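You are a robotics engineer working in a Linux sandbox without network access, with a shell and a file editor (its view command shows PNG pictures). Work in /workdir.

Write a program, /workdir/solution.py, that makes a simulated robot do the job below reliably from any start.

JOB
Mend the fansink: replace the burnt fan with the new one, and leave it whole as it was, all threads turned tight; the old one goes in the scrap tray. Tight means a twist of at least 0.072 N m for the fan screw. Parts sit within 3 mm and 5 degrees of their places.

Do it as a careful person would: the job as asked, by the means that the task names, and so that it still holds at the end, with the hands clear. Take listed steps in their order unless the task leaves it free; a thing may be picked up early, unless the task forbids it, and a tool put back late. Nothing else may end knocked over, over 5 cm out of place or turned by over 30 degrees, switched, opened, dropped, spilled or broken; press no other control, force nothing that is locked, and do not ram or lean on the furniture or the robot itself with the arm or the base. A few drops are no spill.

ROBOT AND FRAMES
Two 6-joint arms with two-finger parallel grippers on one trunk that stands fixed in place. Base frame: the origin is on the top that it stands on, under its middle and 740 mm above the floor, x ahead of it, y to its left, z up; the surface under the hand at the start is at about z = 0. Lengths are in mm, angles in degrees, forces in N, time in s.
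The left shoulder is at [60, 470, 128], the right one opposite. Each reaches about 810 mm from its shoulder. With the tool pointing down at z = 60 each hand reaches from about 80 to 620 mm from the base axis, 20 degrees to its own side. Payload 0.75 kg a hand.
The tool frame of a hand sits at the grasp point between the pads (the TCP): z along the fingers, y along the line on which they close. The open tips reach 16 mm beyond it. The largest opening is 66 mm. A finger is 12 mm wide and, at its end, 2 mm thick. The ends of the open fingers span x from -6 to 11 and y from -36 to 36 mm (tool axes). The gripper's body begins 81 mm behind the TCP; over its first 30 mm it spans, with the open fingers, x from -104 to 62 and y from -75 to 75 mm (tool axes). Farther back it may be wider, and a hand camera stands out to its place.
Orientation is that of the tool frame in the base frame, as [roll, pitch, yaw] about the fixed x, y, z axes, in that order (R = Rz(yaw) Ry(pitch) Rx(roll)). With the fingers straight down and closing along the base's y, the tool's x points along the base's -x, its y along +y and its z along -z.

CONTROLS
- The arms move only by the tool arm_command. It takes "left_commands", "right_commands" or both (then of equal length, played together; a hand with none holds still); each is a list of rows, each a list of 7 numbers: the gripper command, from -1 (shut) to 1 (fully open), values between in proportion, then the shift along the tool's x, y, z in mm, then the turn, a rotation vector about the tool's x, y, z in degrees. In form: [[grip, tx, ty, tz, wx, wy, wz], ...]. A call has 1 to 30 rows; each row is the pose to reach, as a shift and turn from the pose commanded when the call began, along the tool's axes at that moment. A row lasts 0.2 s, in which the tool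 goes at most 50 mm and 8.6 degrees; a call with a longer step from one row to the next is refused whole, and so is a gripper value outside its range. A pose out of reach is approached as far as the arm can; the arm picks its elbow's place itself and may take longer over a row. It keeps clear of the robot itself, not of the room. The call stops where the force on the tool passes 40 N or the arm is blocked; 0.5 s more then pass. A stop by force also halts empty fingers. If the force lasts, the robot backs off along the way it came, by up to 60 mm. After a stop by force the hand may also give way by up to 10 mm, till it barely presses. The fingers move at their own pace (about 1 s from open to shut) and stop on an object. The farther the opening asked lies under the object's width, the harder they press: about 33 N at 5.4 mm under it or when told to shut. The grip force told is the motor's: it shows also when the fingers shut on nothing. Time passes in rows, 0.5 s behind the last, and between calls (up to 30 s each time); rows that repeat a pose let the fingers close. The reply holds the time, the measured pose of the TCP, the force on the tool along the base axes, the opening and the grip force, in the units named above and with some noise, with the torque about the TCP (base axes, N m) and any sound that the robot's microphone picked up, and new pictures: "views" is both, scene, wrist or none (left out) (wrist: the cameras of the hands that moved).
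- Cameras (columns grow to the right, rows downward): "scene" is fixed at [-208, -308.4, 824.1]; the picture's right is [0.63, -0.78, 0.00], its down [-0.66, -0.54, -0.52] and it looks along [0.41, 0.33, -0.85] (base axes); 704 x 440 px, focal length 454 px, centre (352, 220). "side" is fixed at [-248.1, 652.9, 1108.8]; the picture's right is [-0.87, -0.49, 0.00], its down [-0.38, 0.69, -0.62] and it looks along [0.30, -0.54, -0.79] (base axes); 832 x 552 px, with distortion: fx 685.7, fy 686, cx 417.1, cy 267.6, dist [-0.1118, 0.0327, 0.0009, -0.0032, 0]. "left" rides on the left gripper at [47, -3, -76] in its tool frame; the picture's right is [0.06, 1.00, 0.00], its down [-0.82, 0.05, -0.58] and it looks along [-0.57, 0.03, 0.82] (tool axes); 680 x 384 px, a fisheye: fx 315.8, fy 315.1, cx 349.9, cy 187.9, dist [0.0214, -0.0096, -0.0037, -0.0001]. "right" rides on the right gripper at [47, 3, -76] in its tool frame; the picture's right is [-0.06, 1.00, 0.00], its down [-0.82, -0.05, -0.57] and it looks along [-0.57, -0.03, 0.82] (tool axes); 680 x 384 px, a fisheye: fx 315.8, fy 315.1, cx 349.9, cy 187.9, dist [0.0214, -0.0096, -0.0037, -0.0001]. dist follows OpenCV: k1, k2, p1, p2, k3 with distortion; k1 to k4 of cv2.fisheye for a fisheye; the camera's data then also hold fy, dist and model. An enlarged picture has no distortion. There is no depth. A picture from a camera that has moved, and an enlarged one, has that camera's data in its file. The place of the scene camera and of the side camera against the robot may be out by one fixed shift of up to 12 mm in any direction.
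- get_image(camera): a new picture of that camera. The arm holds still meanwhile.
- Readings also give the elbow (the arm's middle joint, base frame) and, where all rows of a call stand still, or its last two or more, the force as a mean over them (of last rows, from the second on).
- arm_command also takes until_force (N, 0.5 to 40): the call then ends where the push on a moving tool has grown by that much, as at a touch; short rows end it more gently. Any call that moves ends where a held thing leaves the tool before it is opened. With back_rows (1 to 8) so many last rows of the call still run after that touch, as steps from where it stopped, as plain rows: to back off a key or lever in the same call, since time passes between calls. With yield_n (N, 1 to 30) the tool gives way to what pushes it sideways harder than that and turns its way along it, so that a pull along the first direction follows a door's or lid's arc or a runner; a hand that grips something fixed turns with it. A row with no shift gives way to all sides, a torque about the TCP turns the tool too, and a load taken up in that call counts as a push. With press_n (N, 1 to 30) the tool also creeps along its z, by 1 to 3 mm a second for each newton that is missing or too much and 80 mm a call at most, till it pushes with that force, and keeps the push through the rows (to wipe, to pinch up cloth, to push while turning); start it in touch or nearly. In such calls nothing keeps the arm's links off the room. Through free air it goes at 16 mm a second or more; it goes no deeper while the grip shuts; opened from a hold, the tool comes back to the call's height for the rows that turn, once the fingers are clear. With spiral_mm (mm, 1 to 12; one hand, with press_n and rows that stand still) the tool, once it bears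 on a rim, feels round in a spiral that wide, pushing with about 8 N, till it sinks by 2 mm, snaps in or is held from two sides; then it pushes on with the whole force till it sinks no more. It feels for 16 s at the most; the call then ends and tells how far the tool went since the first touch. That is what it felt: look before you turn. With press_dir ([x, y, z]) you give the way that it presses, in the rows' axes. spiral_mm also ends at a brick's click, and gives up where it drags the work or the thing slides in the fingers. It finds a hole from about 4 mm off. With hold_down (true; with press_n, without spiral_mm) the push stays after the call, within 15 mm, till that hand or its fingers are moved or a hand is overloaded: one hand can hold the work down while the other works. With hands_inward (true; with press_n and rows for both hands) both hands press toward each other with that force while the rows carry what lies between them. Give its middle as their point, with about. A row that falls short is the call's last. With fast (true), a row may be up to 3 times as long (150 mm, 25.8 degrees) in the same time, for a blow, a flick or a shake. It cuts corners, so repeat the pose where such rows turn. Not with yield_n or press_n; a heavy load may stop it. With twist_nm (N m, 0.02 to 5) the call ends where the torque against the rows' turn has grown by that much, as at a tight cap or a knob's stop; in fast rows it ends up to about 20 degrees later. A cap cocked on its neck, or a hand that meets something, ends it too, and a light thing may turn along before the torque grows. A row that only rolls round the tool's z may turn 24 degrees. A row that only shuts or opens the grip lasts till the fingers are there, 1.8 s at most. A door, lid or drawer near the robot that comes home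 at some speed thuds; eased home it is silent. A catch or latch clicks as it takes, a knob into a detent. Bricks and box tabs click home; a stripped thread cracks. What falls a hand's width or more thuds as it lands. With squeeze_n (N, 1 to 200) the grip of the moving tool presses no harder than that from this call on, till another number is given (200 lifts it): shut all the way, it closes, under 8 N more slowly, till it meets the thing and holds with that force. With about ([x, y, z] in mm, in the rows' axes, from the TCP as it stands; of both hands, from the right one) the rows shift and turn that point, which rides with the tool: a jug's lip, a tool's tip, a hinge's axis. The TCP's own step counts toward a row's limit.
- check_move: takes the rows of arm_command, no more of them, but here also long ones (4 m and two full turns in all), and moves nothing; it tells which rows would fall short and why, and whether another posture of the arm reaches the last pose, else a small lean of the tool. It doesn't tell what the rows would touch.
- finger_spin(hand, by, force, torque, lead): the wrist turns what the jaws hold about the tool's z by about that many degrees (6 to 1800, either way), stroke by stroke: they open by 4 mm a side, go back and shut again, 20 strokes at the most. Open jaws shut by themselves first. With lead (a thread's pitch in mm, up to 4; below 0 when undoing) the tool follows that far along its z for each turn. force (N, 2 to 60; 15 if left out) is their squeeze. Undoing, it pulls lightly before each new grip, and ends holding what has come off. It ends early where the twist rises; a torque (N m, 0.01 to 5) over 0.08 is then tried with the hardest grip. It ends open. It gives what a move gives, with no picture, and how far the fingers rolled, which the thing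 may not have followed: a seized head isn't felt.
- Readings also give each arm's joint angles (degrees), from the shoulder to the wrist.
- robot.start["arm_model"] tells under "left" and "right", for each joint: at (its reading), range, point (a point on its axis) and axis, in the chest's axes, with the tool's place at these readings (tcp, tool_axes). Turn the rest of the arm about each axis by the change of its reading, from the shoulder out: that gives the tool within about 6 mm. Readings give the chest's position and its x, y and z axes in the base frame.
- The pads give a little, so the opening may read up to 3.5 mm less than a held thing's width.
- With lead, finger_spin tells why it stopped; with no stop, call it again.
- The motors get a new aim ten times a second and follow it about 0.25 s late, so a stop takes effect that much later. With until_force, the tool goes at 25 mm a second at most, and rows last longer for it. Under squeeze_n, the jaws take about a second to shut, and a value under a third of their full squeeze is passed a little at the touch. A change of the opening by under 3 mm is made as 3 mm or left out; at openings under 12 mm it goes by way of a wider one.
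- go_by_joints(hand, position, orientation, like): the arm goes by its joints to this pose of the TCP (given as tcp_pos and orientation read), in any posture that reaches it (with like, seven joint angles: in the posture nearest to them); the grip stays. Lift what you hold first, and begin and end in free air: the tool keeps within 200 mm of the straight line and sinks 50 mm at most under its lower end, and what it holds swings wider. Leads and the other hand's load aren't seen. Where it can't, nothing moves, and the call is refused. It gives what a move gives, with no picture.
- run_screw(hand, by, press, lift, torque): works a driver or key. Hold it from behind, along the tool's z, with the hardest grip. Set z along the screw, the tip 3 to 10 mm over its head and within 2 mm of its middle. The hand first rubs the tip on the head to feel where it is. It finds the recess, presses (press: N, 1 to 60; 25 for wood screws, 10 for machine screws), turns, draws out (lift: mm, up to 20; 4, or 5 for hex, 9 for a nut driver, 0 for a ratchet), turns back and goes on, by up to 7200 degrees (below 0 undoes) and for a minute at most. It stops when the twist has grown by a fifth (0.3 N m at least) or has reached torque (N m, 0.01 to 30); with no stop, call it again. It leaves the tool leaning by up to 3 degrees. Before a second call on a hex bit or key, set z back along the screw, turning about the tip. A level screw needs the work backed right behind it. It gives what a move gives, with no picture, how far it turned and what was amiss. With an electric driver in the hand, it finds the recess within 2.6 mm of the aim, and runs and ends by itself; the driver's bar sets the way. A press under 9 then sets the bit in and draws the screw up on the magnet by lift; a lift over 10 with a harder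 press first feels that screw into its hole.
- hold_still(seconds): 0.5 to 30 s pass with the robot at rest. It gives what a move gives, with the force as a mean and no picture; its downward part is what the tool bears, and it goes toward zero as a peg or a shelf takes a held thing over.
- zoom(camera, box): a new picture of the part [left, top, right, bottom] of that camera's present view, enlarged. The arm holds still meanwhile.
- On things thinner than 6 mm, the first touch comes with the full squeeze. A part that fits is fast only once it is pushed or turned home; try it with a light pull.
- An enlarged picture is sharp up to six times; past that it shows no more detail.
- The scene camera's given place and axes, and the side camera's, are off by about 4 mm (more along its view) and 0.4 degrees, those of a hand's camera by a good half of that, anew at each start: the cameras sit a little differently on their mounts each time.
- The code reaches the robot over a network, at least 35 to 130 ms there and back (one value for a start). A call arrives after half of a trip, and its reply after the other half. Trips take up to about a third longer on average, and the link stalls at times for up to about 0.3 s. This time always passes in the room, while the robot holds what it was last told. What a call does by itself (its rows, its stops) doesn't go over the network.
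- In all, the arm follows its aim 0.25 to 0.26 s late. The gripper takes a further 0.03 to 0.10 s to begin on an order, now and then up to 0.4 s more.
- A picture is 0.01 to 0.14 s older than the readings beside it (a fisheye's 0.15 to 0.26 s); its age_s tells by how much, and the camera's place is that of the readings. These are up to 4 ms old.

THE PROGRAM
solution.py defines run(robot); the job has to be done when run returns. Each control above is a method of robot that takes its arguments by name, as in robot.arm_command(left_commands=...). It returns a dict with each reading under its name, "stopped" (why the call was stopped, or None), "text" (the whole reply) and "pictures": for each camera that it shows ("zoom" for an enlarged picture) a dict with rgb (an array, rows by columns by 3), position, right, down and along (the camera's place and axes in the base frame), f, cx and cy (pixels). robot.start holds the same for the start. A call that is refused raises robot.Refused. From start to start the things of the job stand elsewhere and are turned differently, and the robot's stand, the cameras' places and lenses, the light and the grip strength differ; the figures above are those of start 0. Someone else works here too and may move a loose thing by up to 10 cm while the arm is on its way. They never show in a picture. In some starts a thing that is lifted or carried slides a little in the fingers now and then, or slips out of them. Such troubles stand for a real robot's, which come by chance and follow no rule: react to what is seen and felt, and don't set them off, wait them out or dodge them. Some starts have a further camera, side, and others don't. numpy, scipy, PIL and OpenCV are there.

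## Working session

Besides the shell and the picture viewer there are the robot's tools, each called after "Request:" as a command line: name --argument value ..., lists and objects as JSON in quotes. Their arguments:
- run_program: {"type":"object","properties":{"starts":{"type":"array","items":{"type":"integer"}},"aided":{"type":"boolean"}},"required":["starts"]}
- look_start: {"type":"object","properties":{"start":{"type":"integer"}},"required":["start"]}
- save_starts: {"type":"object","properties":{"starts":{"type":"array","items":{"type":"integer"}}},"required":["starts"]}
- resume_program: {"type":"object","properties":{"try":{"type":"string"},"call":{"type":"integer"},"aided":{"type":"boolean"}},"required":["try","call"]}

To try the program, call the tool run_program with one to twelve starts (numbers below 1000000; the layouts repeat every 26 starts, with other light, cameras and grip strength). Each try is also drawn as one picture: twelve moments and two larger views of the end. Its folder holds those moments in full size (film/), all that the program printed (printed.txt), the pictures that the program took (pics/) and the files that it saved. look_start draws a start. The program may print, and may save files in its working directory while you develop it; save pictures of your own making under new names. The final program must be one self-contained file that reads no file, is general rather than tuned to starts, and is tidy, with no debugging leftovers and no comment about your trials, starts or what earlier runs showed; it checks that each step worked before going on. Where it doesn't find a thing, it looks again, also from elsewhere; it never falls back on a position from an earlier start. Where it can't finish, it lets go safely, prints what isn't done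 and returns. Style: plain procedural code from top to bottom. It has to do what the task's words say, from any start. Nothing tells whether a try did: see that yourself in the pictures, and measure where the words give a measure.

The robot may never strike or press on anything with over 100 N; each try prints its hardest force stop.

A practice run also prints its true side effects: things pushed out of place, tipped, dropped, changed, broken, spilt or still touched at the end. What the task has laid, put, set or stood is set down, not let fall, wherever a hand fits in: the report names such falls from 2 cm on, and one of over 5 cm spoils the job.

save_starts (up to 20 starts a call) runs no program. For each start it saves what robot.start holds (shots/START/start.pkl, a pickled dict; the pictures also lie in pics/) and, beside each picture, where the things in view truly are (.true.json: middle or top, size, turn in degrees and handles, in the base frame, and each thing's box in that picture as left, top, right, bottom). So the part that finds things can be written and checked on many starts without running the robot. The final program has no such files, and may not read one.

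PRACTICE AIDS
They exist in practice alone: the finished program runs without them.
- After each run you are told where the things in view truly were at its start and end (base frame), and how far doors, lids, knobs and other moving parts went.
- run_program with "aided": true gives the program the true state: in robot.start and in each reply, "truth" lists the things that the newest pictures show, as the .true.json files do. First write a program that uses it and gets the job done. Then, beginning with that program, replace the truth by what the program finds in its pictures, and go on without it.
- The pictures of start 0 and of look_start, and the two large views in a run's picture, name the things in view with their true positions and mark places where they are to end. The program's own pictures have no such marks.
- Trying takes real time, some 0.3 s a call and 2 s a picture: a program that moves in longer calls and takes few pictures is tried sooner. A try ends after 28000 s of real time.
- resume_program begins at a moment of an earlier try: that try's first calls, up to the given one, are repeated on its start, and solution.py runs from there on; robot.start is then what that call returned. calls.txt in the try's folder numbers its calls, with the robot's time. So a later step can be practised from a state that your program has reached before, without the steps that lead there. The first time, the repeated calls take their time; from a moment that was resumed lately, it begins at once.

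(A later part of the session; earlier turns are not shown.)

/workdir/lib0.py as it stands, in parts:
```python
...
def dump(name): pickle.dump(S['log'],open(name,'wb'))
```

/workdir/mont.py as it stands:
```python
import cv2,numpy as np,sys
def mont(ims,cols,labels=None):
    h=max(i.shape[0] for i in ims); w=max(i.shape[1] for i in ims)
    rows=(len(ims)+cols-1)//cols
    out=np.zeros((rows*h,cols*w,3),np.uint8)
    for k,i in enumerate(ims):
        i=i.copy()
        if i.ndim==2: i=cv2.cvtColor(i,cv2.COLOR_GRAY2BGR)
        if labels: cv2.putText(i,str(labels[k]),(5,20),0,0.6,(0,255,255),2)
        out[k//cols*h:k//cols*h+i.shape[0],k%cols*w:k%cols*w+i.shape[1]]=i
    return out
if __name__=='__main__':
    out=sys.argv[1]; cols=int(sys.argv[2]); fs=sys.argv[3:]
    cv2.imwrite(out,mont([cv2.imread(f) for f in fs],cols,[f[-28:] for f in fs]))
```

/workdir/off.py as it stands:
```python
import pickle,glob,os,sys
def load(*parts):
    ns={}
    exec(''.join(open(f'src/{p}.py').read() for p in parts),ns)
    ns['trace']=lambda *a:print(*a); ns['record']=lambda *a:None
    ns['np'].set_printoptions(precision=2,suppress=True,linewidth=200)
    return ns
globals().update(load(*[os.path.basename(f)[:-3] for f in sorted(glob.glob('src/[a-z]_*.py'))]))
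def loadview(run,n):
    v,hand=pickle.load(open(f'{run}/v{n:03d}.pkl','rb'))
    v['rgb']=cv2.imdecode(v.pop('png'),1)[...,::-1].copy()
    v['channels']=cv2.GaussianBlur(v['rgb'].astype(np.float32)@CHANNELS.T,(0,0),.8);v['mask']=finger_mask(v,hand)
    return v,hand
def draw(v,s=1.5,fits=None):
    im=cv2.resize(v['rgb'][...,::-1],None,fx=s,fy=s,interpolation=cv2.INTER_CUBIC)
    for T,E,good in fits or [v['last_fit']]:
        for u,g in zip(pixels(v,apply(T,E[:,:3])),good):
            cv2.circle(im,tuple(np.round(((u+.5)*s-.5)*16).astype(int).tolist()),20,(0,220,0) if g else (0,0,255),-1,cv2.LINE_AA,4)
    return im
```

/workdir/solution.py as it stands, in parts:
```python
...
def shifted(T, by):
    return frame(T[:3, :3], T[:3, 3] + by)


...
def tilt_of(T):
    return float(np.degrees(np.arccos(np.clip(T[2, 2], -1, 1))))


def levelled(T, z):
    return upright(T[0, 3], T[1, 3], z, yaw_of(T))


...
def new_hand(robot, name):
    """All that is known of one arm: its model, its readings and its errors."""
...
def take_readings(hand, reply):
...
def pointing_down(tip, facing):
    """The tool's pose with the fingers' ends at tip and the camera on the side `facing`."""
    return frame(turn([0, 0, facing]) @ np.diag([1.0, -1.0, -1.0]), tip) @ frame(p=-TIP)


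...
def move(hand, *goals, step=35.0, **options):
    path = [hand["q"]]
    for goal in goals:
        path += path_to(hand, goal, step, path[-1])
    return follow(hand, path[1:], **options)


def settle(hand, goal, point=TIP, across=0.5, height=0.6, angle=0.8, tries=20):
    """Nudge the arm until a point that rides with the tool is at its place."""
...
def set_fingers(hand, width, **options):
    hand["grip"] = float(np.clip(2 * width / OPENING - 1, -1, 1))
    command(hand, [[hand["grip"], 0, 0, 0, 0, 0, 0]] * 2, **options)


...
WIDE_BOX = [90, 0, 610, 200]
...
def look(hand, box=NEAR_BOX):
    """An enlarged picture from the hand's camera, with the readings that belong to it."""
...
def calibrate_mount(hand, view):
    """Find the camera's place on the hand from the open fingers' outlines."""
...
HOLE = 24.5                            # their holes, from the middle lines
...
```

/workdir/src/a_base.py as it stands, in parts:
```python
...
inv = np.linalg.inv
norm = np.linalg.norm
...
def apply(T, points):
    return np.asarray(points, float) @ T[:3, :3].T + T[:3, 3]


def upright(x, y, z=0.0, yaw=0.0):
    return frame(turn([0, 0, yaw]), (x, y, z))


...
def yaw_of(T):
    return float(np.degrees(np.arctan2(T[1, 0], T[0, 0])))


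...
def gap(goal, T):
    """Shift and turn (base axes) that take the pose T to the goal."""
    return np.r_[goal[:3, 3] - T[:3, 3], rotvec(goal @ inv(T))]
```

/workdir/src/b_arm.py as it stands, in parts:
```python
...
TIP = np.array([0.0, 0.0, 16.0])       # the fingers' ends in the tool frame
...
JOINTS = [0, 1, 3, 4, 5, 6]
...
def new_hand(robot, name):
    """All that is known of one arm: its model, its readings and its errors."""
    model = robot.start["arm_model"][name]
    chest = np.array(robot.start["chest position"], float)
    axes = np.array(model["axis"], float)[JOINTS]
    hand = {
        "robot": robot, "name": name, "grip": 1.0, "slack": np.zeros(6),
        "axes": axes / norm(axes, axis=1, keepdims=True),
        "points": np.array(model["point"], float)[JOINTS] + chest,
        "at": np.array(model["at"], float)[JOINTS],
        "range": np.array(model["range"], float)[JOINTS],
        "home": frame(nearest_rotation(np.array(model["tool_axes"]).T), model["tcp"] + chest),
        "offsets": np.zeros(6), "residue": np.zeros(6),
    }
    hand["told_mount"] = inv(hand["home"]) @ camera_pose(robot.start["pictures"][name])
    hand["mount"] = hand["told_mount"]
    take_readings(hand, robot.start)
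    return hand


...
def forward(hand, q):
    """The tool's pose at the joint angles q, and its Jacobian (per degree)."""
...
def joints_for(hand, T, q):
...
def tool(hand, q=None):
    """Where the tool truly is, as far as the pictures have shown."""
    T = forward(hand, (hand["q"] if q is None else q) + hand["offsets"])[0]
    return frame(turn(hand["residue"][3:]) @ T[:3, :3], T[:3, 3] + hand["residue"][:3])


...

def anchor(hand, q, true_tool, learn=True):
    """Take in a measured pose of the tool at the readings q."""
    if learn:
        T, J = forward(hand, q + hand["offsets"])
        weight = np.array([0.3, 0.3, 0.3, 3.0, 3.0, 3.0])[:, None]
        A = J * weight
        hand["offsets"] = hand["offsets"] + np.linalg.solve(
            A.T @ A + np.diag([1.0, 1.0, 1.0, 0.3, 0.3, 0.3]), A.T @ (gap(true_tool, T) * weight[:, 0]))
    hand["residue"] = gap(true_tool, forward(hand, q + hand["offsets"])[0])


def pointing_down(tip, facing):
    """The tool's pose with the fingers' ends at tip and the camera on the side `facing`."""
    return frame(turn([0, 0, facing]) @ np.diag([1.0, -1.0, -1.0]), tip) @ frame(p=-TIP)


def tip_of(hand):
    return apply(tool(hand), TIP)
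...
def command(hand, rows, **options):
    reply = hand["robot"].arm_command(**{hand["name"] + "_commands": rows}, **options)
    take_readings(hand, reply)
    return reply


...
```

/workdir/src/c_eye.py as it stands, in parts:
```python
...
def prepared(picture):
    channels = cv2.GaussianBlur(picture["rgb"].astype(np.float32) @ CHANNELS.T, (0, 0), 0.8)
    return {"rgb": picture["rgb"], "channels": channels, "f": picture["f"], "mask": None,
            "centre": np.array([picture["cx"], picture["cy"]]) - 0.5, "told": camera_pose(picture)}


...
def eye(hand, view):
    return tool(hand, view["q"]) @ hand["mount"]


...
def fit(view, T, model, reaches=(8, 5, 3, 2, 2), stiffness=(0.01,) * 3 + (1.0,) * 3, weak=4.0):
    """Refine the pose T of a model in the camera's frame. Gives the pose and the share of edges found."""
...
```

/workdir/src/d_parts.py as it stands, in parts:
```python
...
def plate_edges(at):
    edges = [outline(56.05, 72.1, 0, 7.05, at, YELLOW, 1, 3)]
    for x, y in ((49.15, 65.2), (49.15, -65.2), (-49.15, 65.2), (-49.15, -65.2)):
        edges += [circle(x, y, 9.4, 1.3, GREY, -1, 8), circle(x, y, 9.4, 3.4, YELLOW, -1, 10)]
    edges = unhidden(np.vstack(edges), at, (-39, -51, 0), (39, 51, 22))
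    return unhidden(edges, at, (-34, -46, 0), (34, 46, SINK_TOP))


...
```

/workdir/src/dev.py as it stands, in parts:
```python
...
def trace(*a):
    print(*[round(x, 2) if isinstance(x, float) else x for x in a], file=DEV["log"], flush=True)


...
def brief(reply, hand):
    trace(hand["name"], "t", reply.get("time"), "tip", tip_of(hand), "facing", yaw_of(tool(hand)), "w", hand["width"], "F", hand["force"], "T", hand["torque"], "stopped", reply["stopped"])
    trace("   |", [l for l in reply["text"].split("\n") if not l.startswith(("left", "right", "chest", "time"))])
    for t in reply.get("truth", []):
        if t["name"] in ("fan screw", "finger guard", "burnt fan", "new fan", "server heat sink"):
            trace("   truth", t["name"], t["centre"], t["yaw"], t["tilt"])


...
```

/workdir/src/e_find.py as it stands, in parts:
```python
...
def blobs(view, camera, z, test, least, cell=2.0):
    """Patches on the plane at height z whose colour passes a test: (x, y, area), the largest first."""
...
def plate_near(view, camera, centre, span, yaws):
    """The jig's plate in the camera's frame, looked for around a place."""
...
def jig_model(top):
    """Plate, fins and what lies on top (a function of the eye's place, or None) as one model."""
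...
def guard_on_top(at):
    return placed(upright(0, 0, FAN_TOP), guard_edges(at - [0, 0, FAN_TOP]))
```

View /workdir/w/a.png

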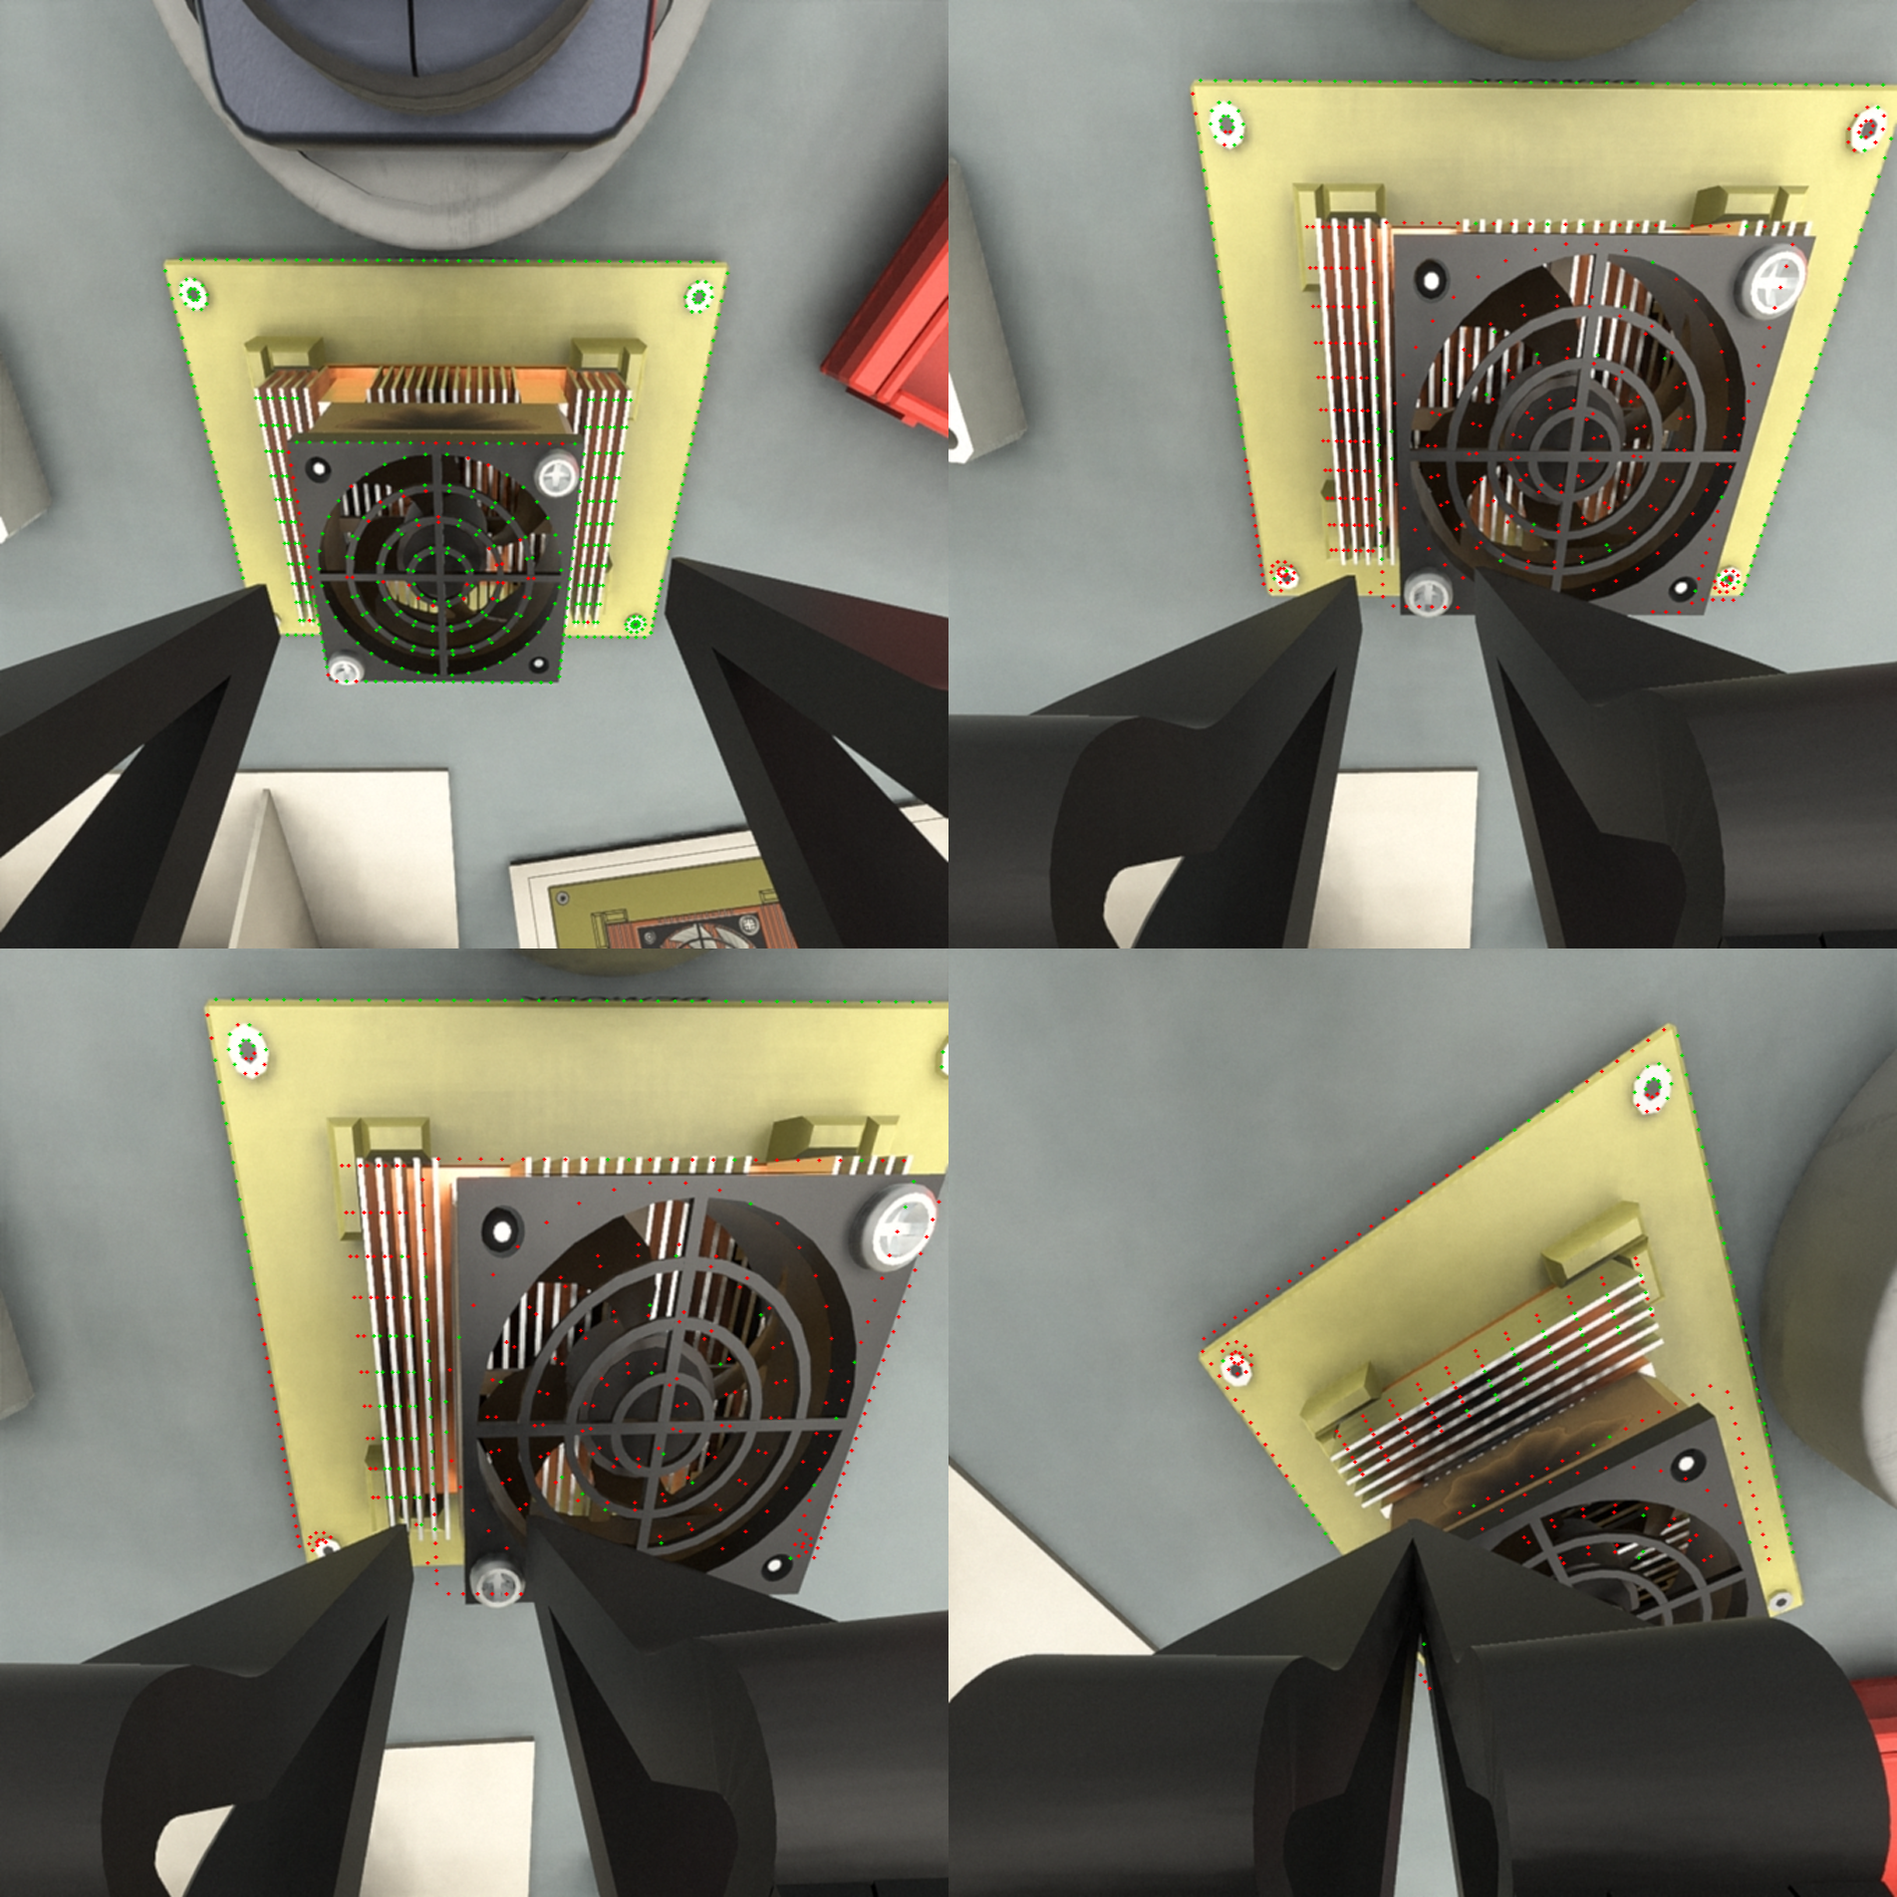

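```bash
cd /workdir; cat > t14.py <<'E'
from off import *
import mont
ims=[]
jig=upright(99.35,-2.63,0,-3.98)
h0=loadview('runs/010_start8',3)[1]
for n in (2,3,4,5,6):
    v,h=loadview('runs/010_start8',n);h=h0;cam=eye(h,v)
    T=inv(cam)@jig
    T, s = fit(v, T, plate_edges, (25,16,10,6,4,3,2));print(s)
    T, s = fit(v, T, lambda at: np.vstack([plate_edges(at), guard_on_top(at)]), (8, 5, 3, 2));print(s)
    T, s = fit(v, T, jig_model(guard_on_top), (2, 2));print(s)
    true=jig@inv(T)@inv(h['mount']);print(n,v['q'],gap(true,tool(h,v['q'])),apply(inv(jig)@true,TIP),v['f'],v['centre'])
    ims.append(draw(v,1.4))
cv2.imwrite('w/a.png',mont.mont(ims[1:],2))
E
python3 t14.py
```

```text
0.8803827751196173
0.8263736263736263
0.8990825688073395
2 [86.14 24.76 74.66 -0.36 80.61 86.25] [ 0. -0.  0.  0.  0.  0.] [-12.6    7.25 108.6 ] 445.0 [339.1 502.8]
0.8981481481481481
0.7568807339449541
0.8286852589641435
3 [79.72 19.74 87.04  3.33 72.71 79.23] [-2.46 -3.03 -0.37  0.25 -0.4   0.07] [ 22.55 -26.53  85.26] 445.0 [339.1 502.8]
0.8315217391304348
0.7341772151898734
0.8329571106094809
4 [79.9  18.98 90.16  2.92 68.9  79.61] [-3.02 -3.21 -0.56  0.21 -0.49  0.09] [ 21.91 -28.62  75.55] 445.0 [339.1 502.8]
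0.6309523809523809
0.6443850267379679
0.810126582278481
5 [79.84 18.52 92.15  2.83 66.19 80.14] [-3.12 -3.17 -0.44  0.11 -0.57  0.09] [ 22.6  -29.15  69.54] 445.0 [339.1 502.8]
0.9850746268656716
0.9725274725274725
0.9365671641791045
6 [79.88 18.4  92.03  3.03 66.62 19.31] [-4.25 -4.17 -0.2   0.5  -0.89  0.04] [ 20.43 -30.78  71.26] 445.0 [339.1 502.8]
```

View /workdir/w/a.png

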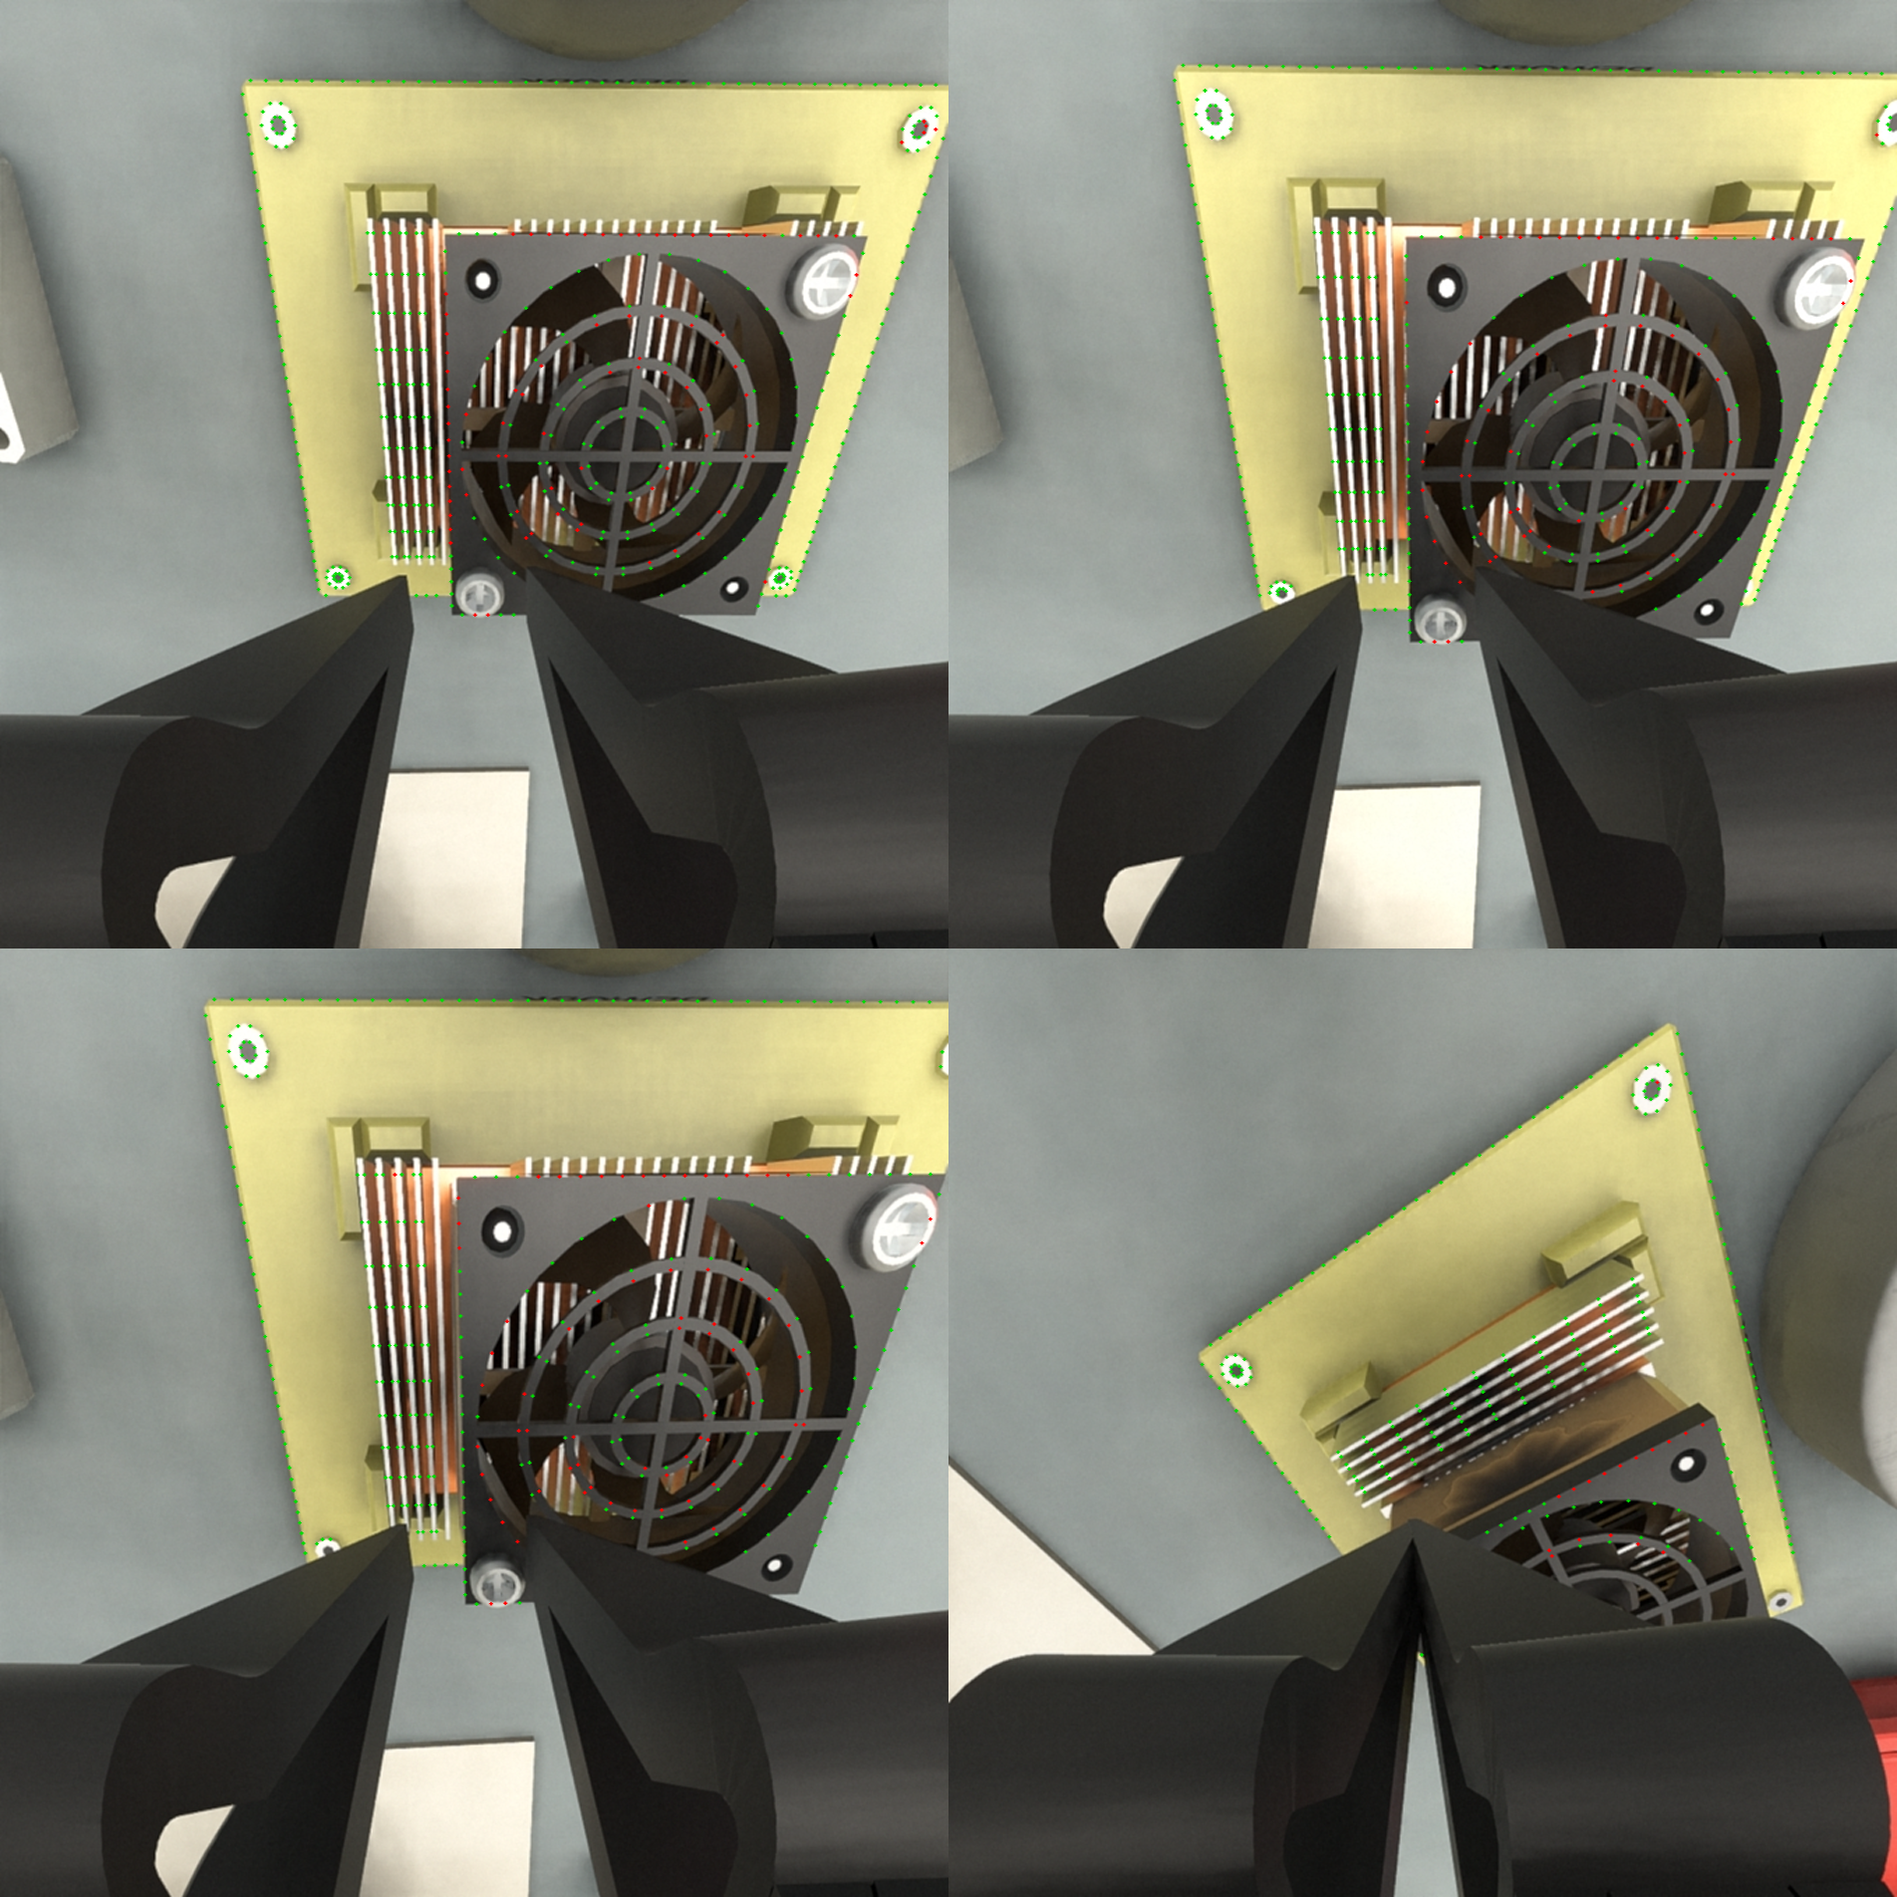

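```bash
cd /workdir; python3 - <<'E'
s=open('src/b_arm.py').read()
a=s.index('def anchor(');b=s.index('def pointing_down')
s=s[:a]+'''def anchor(hand, q, true_tool, learn=True):
    """Take in a measured pose of the tool at the readings q; all such sightings give the joints' offsets."""
    if learn:
        hand["sightings"].append((q, true_tool))
        weight = np.array([2.0, 2.0, 2.0, 4.0, 4.0, 4.0]) / np.sqrt(1 + len(hand["sightings"]) / 4)
        doubt = np.array([4.0, 1.5, 1.5, 2.5, 2.5, 3.0, 20.0, 20.0, 4.0])
        for _ in range(3):
            H, g = np.diag(doubt ** -2), -np.r_[hand["offsets"], 0, 0, 0] / doubt ** 2
            for seen_at, seen in hand["sightings"]:
                T, J = forward(hand, seen_at + hand["offsets"])
                A = np.c_[J, np.eye(6, 3)] * weight[:, None]
                H, g = H + A.T @ A, g + A.T @ (gap(seen, T) * weight)
            hand["offsets"] = hand["offsets"] + np.linalg.solve(H, g)[:6]
    hand["residue"] = gap(true_tool, forward(hand, q + hand["offsets"])[0])


'''+s[b:]
s=s.replace('"offsets": np.zeros(6), "residue": np.zeros(6),','"offsets": np.zeros(6), "residue": np.zeros(6), "sightings": [],')
open('src/b_arm.py','w').write(s)
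E
cat > t15.py <<'E'
from off import *
L=pickle.load(open('runs/007_start8/e2.pkl','rb'))
class R: start=pickle.load(open('shots/8/start.pkl','rb'))
jig=upright(99.35,-2.63,0,-3.98)
def seq(h,views):
    for v in views:
        cam=eye(h,v)
        T,s=plate_near(v,cam,jig[:2,3],25,np.arange(-10,11,2.))
        T, s = fit(v, T, lambda at: np.vstack([plate_edges(at), guard_on_top(at)]), (8, 5, 3, 2))
        T, s = fit(v, T, jig_model(guard_on_top), (2, 2))
        true=jig@inv(T)@inv(h['mount']);g=gap(true,tool(h,v['q']))
        anchor(h,v['q'],true);print(round(s,2),apply(true,TIP),round(yaw_of(true)),'gap',g,'off',h['offsets'],h['residue'])
h=loadview('runs/010_start8',2)[1];h['sightings']=[];h['mount']=m=loadview('runs/010_start8',3)[1]['mount']
vs=[loadview('runs/010_start8',n)[0] for n in (2,3,4,5)]
for k in [2,3,4,5,6,7,8,9,11,12,13,18,20]:
    v=prepared(L[k]['pic']);st=L[k]['state']
    v['q']=joints_for(h,v['told']@inv(h['told_mount']),np.array(st['right_joint angles'])[JOINTS]);vs.append(v)
seq(h,vs)
E
python3 t15.py
```

```text
0.9 [ 87.28   5.48 108.6 ] 180 gap [-6.85  1.26 -2.28 -0.58 -3.14  0.01] off [ 0.92  0.23  0.11 -3.16  0.09  1.42] [-10.06   2.11  -0.17  -0.    -0.05  -0.01]
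0.83 [120.01 -30.66  85.26] 180 gap [-1.88 -2.42 -0.31  0.23 -0.4   0.04] off [-1.37 -0.18  0.88 -3.38 -0.48 -0.81] [-29.82   4.72   0.22   0.05  -0.2    0.02]
0.83 [119.22 -32.71  75.55] 180 gap [-0.4  -0.1  -0.22 -0.01 -0.03  0.01] off [-1.55 -0.27  1.02 -3.45 -0.56 -0.98] [-31.74   5.34  -0.01   0.03  -0.16   0.02]
0.81 [119.87 -33.28  69.55] 179 gap [-0.    0.14  0.11 -0.08 -0.02 -0.02] off [-1.59 -0.27  1.01 -3.5  -0.55 -1.01] [-32.14   5.56   0.07  -0.04  -0.13  -0.01]
0.89 [104.62   5.38 100.1 ] 120 gap [ 1.19 -0.31 -0.16  0.07  0.26  0.15] off [-2.03 -0.15  0.77 -3.45 -0.43 -1.49] [-34.5    5.15  -0.4    0.04   0.09   0.12]
0.91 [103.74   0.63  93.64] 150 gap [-0.25  0.41  0.03 -0.11 -0.08 -0.16] off [-2.08 -0.15  0.77 -3.45 -0.43 -1.54] [-35.17   5.65  -0.31  -0.05   0.    -0.04]
0.79 [102.62  -0.58  93.43] -180 gap [-0.6   0.09 -0.02  0.03 -0.05  0.01] off [-1.98 -0.14  0.79 -3.46 -0.45 -1.42] [-34.94   5.62  -0.16  -0.02  -0.04  -0.02]
0.88 [103.43  -2.03  93.64] -135 gap [-0.14 -0.47 -0.18 -0.    0.01  0.02] off [-1.89 -0.09  0.73 -3.46 -0.44 -1.34] [-34.42   4.82  -0.21  -0.02  -0.02   0.  ]
0.9 [103.24  -1.24  95.1 ] -90 gap [-0.27 -0.63  0.01  0.07 -0.08  0.01] off [-1.77 -0.02  0.63 -3.47 -0.39 -1.22] [-33.84   3.71  -0.22   0.04  -0.09   0.01]
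0.9 [103.3   -0.65  95.62] -45 gap [ 0.3  -0.16  0.05  0.04  0.02 -0.07] off [-1.71  0.02  0.53 -3.48 -0.35 -1.15] [-33.08   3.21  -0.27   0.07  -0.06  -0.05]
0.85 [103.14   0.6   96.42] 0 gap [0.61 0.   0.09 0.04 0.04 0.06] off [-1.72  0.04  0.48 -3.47 -0.32 -1.16] [-32.52   3.07  -0.34   0.1   -0.01   0.01]
0.88 [103.6    0.69  96.81] 45 gap [ 0.56  0.36  0.01 -0.01  0.06 -0.01] off [-1.77  0.03  0.46 -3.47 -0.31 -1.22] [-32.38   3.48  -0.44   0.08   0.04   0.  ]
0.91 [ 68.19  -7.78 116.19] 179 gap [-1.46  0.07 -0.36  0.42  0.78  0.33] off [-1.22  0.04  0.73 -3.43 -0.61 -0.66] [-29.23   3.47   0.7    0.31   0.69   0.18]
0.86 [127.34  -2.9  106.39] 180 gap [ 0.67 -0.79  0.33  0.14 -0.84 -0.15] off [-1.51  0.11  0.53 -3.42 -0.52 -0.97] [-31.04   2.66   0.59   0.31  -0.15   0.01]
0.78 [102.06   0.98  88.65] -180 gap [ 0.02  0.88 -0.18 -0.47  0.12 -0.02] off [-1.5   0.11  0.53 -3.42 -0.51 -0.96] [-30.98   3.57   0.4   -0.15  -0.03  -0.01]
0.84 [102.38   8.97  96.03] -180 gap [ 0.17 -0.14  0.06  0.01 -0.03 -0.01] off [-1.51  0.1   0.55 -3.43 -0.51 -0.96] [-30.86   3.51   0.5   -0.13  -0.05  -0.02]
0.81 [100.79  -8.03  87.22] -180 gap [-0.58  0.15  0.03 -0.01  0.02  0.  ] off [-1.51  0.11  0.52 -3.43 -0.49 -0.96] [-31.44   3.63   0.48  -0.13  -0.03  -0.01]
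```

```bash
cd /workdir; cat >> src/e_find.py <<'E'


def jig_in(view, T, top, first=20):
    """Refine the jig's pose in the camera's frame: the plate first, the fine fins last."""
    if first > 8:
        T = fit(view, T, plate_edges, (first, 12, 8, 5, 3))[0]
    if top is not None:
        T = fit(view, T, lambda at: np.vstack([plate_edges(at), top(at)]), (8, 5, 3, 2))[0]
    return fit(view, T, jig_model(top), (3, 2, 2))


def locate(hand, jig, top, learn=True):
    """Look at the jig and correct the hand's pose by it. Gives the view, or None."""
    view = look(hand)
    camera = eye(hand, view)
    T, share = max((jig_in(view, inv(camera) @ jig, top, first) for first in (8, 20)), key=lambda f: f[1])
    if share < 0.6:
        T, share = jig_in(view, plate_near(view, camera, jig[:2, 3], 35, yaw_of(jig) + np.arange(-10, 11, 2.0))[0], top, 8)
    true_tool = jig @ inv(T) @ inv(hand["mount"])
    trace("locate", share, gap(true_tool, tool(hand, view["q"])), "tip in jig", apply(inv(jig) @ true_tool, TIP))
    if share < 0.6:
        return None
    anchor(hand, view["q"], true_tool, learn)
    return view
E
cat > x0.py <<'E'

def prologue(robot):
    L, R = new_hand(robot, "left"), new_hand(robot, "right")
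    for h in (L, R):
        T = tool(h); move(h, shifted(T, (0, 0, 338 - T[2, 3])))
    move(L, pointing_down((120, 250, 290), 180))
    move(R, pointing_down((120, -200, 320), 180))
    v = look(R, WIDE_BOX); calibrate_mount(R, v)
    cam = eye(R, v)
    c = [plate_near(v, cam, b[:2], 25, np.arange(-90, 90, 4.)) for b in blobs(v, cam, 7, is_yellow, 4000)[:3]]
    T, share = max(c, key=lambda f: f[1]); jig = levelled(cam @ T, 0)
    trace("survey", [x[1] for x in c], (cam @ T)[:3, 3], yaw_of(jig))
    move(R, pointing_down(apply(jig, (0, 0, 200)), 180), pointing_down(apply(jig, (0, 0, 110)), 180))
    v = look(R); calibrate_mount(R, v); cam = eye(R, v)
    T, share = plate_near(v, cam, jig[:2, 3], 35, yaw_of(jig) + np.arange(-10, 11, 2.))
    T, share = jig_in(v, T, guard_on_top, 8)
    jig = levelled(cam @ T, 0)
    trace("jig", share, (cam @ T)[:3, 3], yaw_of(cam @ T), tilt_of(cam @ T))
    anchor(R, v["q"], jig @ inv(T) @ inv(R["mount"]))
    return L, R, jig


def save(name, *things):
    pickle.dump([{k: v for k, v in t.items() if k != "robot"} if isinstance(t, dict) else t for t in things], open(name, "wb"))
E
cat > x1.py <<'E'

def run(robot):
    L, R, jig = prologue(robot)
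    s = apply(jig, (HOLE, -HOLE, 0))
    set_fingers(R, 18)
    move(R, pointing_down(s + [0, 0, 85], 180)); locate(R, jig, guard_on_top)
    goal = pointing_down(s + [0, 0, 77], 180)
    move(R, goal, step=8); settle(R, goal); locate(R, jig, guard_on_top)
    goal = pointing_down(s + [0, 0, 70.9], 180)
    settle(R, goal, across=0.4, height=0.4); locate(R, jig, guard_on_top)
    save("state.pkl", L, R, jig)
    for k in range(3):
        r = robot.finger_spin(hand="right", by=-720, lead=-0.7, force=25)
        take_readings(R, r); brief(r, R)
        locate(R, jig, guard_on_top, False)
        if R["width"] < 3: break
E
cat > mk.sh <<'E'
#!/bin/bash
cat src/[a-z]_*.py src/dev.py x0.py $1 > solution.py; python3 -c "import ast;ast.parse(open('solution.py').read())"
E
sed -i 's/if t\["name"\] in ("fan screw", "finger guard", "burnt fan", "new fan", "server heat sink"):/if t["name"] in DEV.get("watch", ("fan screw",)):/' src/dev.py
./mk.sh x1.py
```

```text
(no output)
```

Request:
run_program --starts '[8]' --aided true

```text
start 8: the program ran to its end; ended at 121 s after 31 calls; force stops 0; side effects: fc screw1 is still touched; picture: runs/011_start8/film.png
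truly, at the start (base frame, mm): server heat sink middle [110.0, 0.0, 39.0], turned -90.0 degrees; new fan middle [91.0, -159.0, 13.0], turned -95.0 degrees; finger guard middle [110.0, 0.0, 66.0], turned -90.0 degrees; fan screw middle [134.0, -25.0, 54.0], turned -90.0 degrees; burnt fan middle [110.0, 0.0, 51.0], turned -90.0 degrees; scrap tray top [48.0, 204.0, 4.0], turned -112.0 degrees; cold plate leaflet middle [342.0, -212.0, 133.0], turned 91.0 degrees; fansink leaflet middle [347.0, 253.0, 133.0], turned -75.0 degrees; copper base plate middle [580.0, -160.0, 9.0], turned 90.0 degrees; manifold block middle [580.0, -305.0, 8.0], turned 90.0 degrees; scrap tray middle [48.0, 204.0, 18.0], turned -112.0 degrees; short cross screwdriver middle [-10.0, -233.0, 69.0], turned -90.0 degrees; hex driver middle [602.0, 340.0, 69.0], turned 90.0 degrees; fibre gasket middle [685.0, -160.0, 18.0], turned 90.0 degrees; hose fitting middle [615.0, 176.0, 23.0], turned 90.0 degrees; hose fitting middle [615.0, 224.0, 23.0], turned 90.0 degrees
truly, at the end (base frame, mm): server heat sink middle [110.0, 0.0, 39.0], turned -90.0 degrees; new fan middle [91.0, -159.0, 13.0], turned -95.0 degrees; finger guard middle [110.0, 0.0, 66.0], turned -90.0 degrees; fan screw middle [85.0, 25.0, 54.0], turned -90.0 degrees; fan screw middle [134.0, -24.0, 55.0], turned -177.0 degrees; burnt fan middle [110.0, 0.0, 51.0], turned -90.0 degrees; scrap tray top [48.0, 204.0, 4.0], turned -112.0 degrees; scrap tray middle [48.0, 204.0, 18.0], turned -112.0 degrees; short cross screwdriver middle [-10.0, -233.0, 69.0], turned -90.0 degrees; cold plate leaflet middle [341.0, -212.0, 133.0], turned 91.0 degrees; fansink leaflet middle [347.0, 253.0, 133.0], turned -75.0 degrees
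```

```bash
cd /workdir; cat runs/011_start8/log.txt | cut -c1-260; tail -12 runs/011_start8/calls.txt
```

```text
look 1 right tip [ 116.39 -202.16  323.28] facing -179.9 w 66.0
mount right 1.0 [ 48.79   3.71 -78.59] [ 1.48  0.34 -2.   -0.05  0.03  0.24]
survey [0.8833333333333333] [92.53  3.56  6.44] -2.33
look 2 right tip [ 92.09   3.91 110.51] facing -179.85 w 66.0
mount right 1.0 [ 48.72   3.87 -78.75] [ 1.41  0.5  -2.16 -0.01  0.06  0.29]
jig 0.89 [99.17 -3.31  0.88] -3.99 3.18
look 3 right tip [122.4  -28.58  84.9 ] facing 179.98 w 17.5
locate 0.81 [-2.01 -2.84 -0.83  0.06 -0.42  0.06] tip in jig [ 23.24 -26.54  84.07]
  settle right 0 [-0.97 -0.47 -1.82] [-0.63  0.04 -0.08] [-0.09  0.84 -0.4   0.1   0.04  0.04]
  settle right 1 [-0.92  0.48  0.07] [-0.54  0.03 -0.  ] [ 0.24  0.56  0.15  0.01 -0.12  0.18]
  settle right 2 [-0.19  1.57  0.37] [-0.15 -0.07  0.1 ] [ 0.19  0.21 -0.18 -0.   -0.04  0.05]
  settle right 3 [-0.33  1.13  0.35] [-0.25  0.03  0.09] [ 0.14  0.29 -0.36  0.01 -0.27 -0.07]
  settle right 4 [-0.53  0.91  0.16] [-0.35  0.03  0.1 ] [ 0.18  0.28 -0.35  0.   -0.15 -0.01]
  settle right 5 [-0.24  0.49  0.16] [-0.35  0.04  0.1 ] [ 0.14  0.23 -0.19  0.02 -0.2  -0.06]
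look 4 right tip [121.96 -29.76  77.1 ] facing 179.92 w 17.5
locate 0.81 [-0.42 -0.4  -0.37  0.08  0.04 -0.01] tip in jig [ 24.18 -25.21  76.73]
  settle right 0 [ 0.37  0.68 -5.83] [-0.47 -0.01  0.09] [ 0.14  0.23 -0.19  0.02 -0.2  -0.06]
  settle right 1 [-0.17  0.04  0.68] [-0.03 -0.13  0.06] [ 0.13  0.7  -0.29 -0.27 -0.19  0.02]
  settle right 2 [0.34 1.62 0.66] [ 0.36 -0.14  0.06] [ 0.06 -0.17 -0.31 -0.05  0.08 -0.06]
  settle right 3 [-0.3   0.13  0.46] [-0.03 -0.03  0.06] [ 0.07  0.01 -0.31 -0.05 -0.15 -0.03]
  settle right 4 [0.03 0.88 0.37] [ 0.17 -0.13  0.06] [ 0.11 -0.11 -0.19 -0.08  0.11  0.  ]
  settle right 5 [0.01 0.74 0.26] [ 0.07 -0.03  0.06] [ 0.06  0.06 -0.3  -0.01 -0.18 -0.08]
  settle right 6 [0.   0.64 0.26] [ 0.07 -0.03  0.06] [ 0.05  0.04 -0.17 -0.01 -0.26 -0.06]
  settle right 7 [-0.11  0.44  0.26] [ 0.07 -0.03  0.06] [ 0.06 -0.   -0.12 -0.01 -0.24 -0.05]
look 5 right tip [121.83 -29.48  70.92] facing 179.95 w 17.5
locate 0.85 [ 0.15  0.02  0.04 -0.01  0.01 -0.01] tip in jig [ 24.57 -24.5   70.96]
right t 57.9 tip [122.71 -29.28  71.58] facing 74.65 w 7.6 F [-0.2 -3.  -0.3] T [ 0.32  0.08 -0.04] stopped the arm has no room for the strokes
   | ['fingers rolled: -233.0', 'strokes: 5', 'stopped: the arm has no room for the strokes']
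   truth fan screw [86.0, 24.0, 54.0] -90.0 0
   truth fan screw [135.0, -25.0, 54.0] 141.0 0
look 6 right tip [121.81 -28.48  71.89] facing 74.72 w 7.6
locate 0.8 [ 0.35 -0.15  0.12  0.01 -0.07 -0.01] tip in jig [ 24.72 -23.66  72.  ]
right t 91.1 tip [123.04 -29.61  71.52] facing 5.82 w 7.6 F [ 0.4 -1.8  0.4] T [ 0.04  0.12 -0.08] stopped the arm has no room for the strokes
   | ['fingers rolled: -3.0', 'strokes: 3', 'stopped: the arm has no room for the strokes']
   truth fan screw [85.0, 24.0, 54.0] -90.0 0
   truth fan screw [135.0, -24.0, 54.0] 142.0 0
look 7 right tip [122.36 -28.34  71.8 ] facing 6.07 w 7.6
locate 0.94 [-0.22 -1.29 -0.43  0.34 -0.31 -0.21] tip in jig [ 24.82 -24.56  71.37]
right t 120.7 tip [122.55 -29.85  71.64] facing 75.12 w 7.6 F [ 1.3 -2.5  0.2] T [ 0.33  0.07 -0.03] stopped the arm has no room for the strokes
   | ['fingers rolled: -43.0', 'strokes: 4', 'stopped: the arm has no room for the strokes']
   truth fan screw [134.0, -24.0, 55.0] -177.0 0
look 8 right tip [121.44 -28.99  72.06] facing 75.13 w 7.6
locate 0.79 [ 0.96  0.39 -0.11 -0.01  0.59  0.26] tip in jig [ 24.77 -23.62  71.94]
20 20.3 s arm_command
21 21.1 s arm_command
22 21.8 s arm_command
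23 22.6 s arm_command
24 23.3 s arm_command
25 23.7 s zoom
26 57.9 s finger_spin
27 58.3 s zoom
28 91.1 s finger_spin
29 91.5 s zoom
30 120.7 s finger_spin
31 121.0 s zoom
```

```bash
cd /workdir; cat > emb.py <<'E'
import sys,base64
print('\nimport base64\nSTATE = pickle.loads(base64.b64decode("%s"))\n'%base64.b64encode(open(sys.argv[1],'rb').read()).decode())
E
cat > x2.py <<'E'

def screw(r, at):
    s = [t for t in r.get("truth", []) if t["name"] == "fan screw" and norm(np.array(t["centre"][:2]) - at) < 15]
    return (s[0]["centre"], s[0]["yaw"], s[0]["tilt"]) if s else None

def run(robot):
    L, R, jig = STATE
    L["robot"] = R["robot"] = robot
    at = np.array([134.5, -24.5])
    def step(by, n, **kw):
        for k in range(n):
            q0 = R["q"][5]
            r = command(R, [[R["grip"], 0, 0, 0, 0, 0, by]] * 3, **kw)
            trace(by, "dq %.2f" % (R["q"][5] - q0), "q %.2f" % R["q"][5], "w", R["width"], r["right_gripper_force"], "F", R["force"], "T", r["right_wrist_torque"], screw(r, at), r["stopped"], [l for l in r["text"].split("\n") if not l.startswith(("left", "right", "chest", "time"))])
    step(2, 2); step(-2, 4); step(2, 2)
    set_fingers(R, 0)
    step(0, 1)
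    step(-1, 8); step(-4, 6); step(4, 4); step(2, 24); step(6, 10)
    locate(R, jig, guard_on_top, False)
    step(-3, 16)
E
python3 emb.py runs/011_start8/state.pkl > w/st.py; ./mk.sh "w/st.py x2.py"
```

```text
(no output)
```

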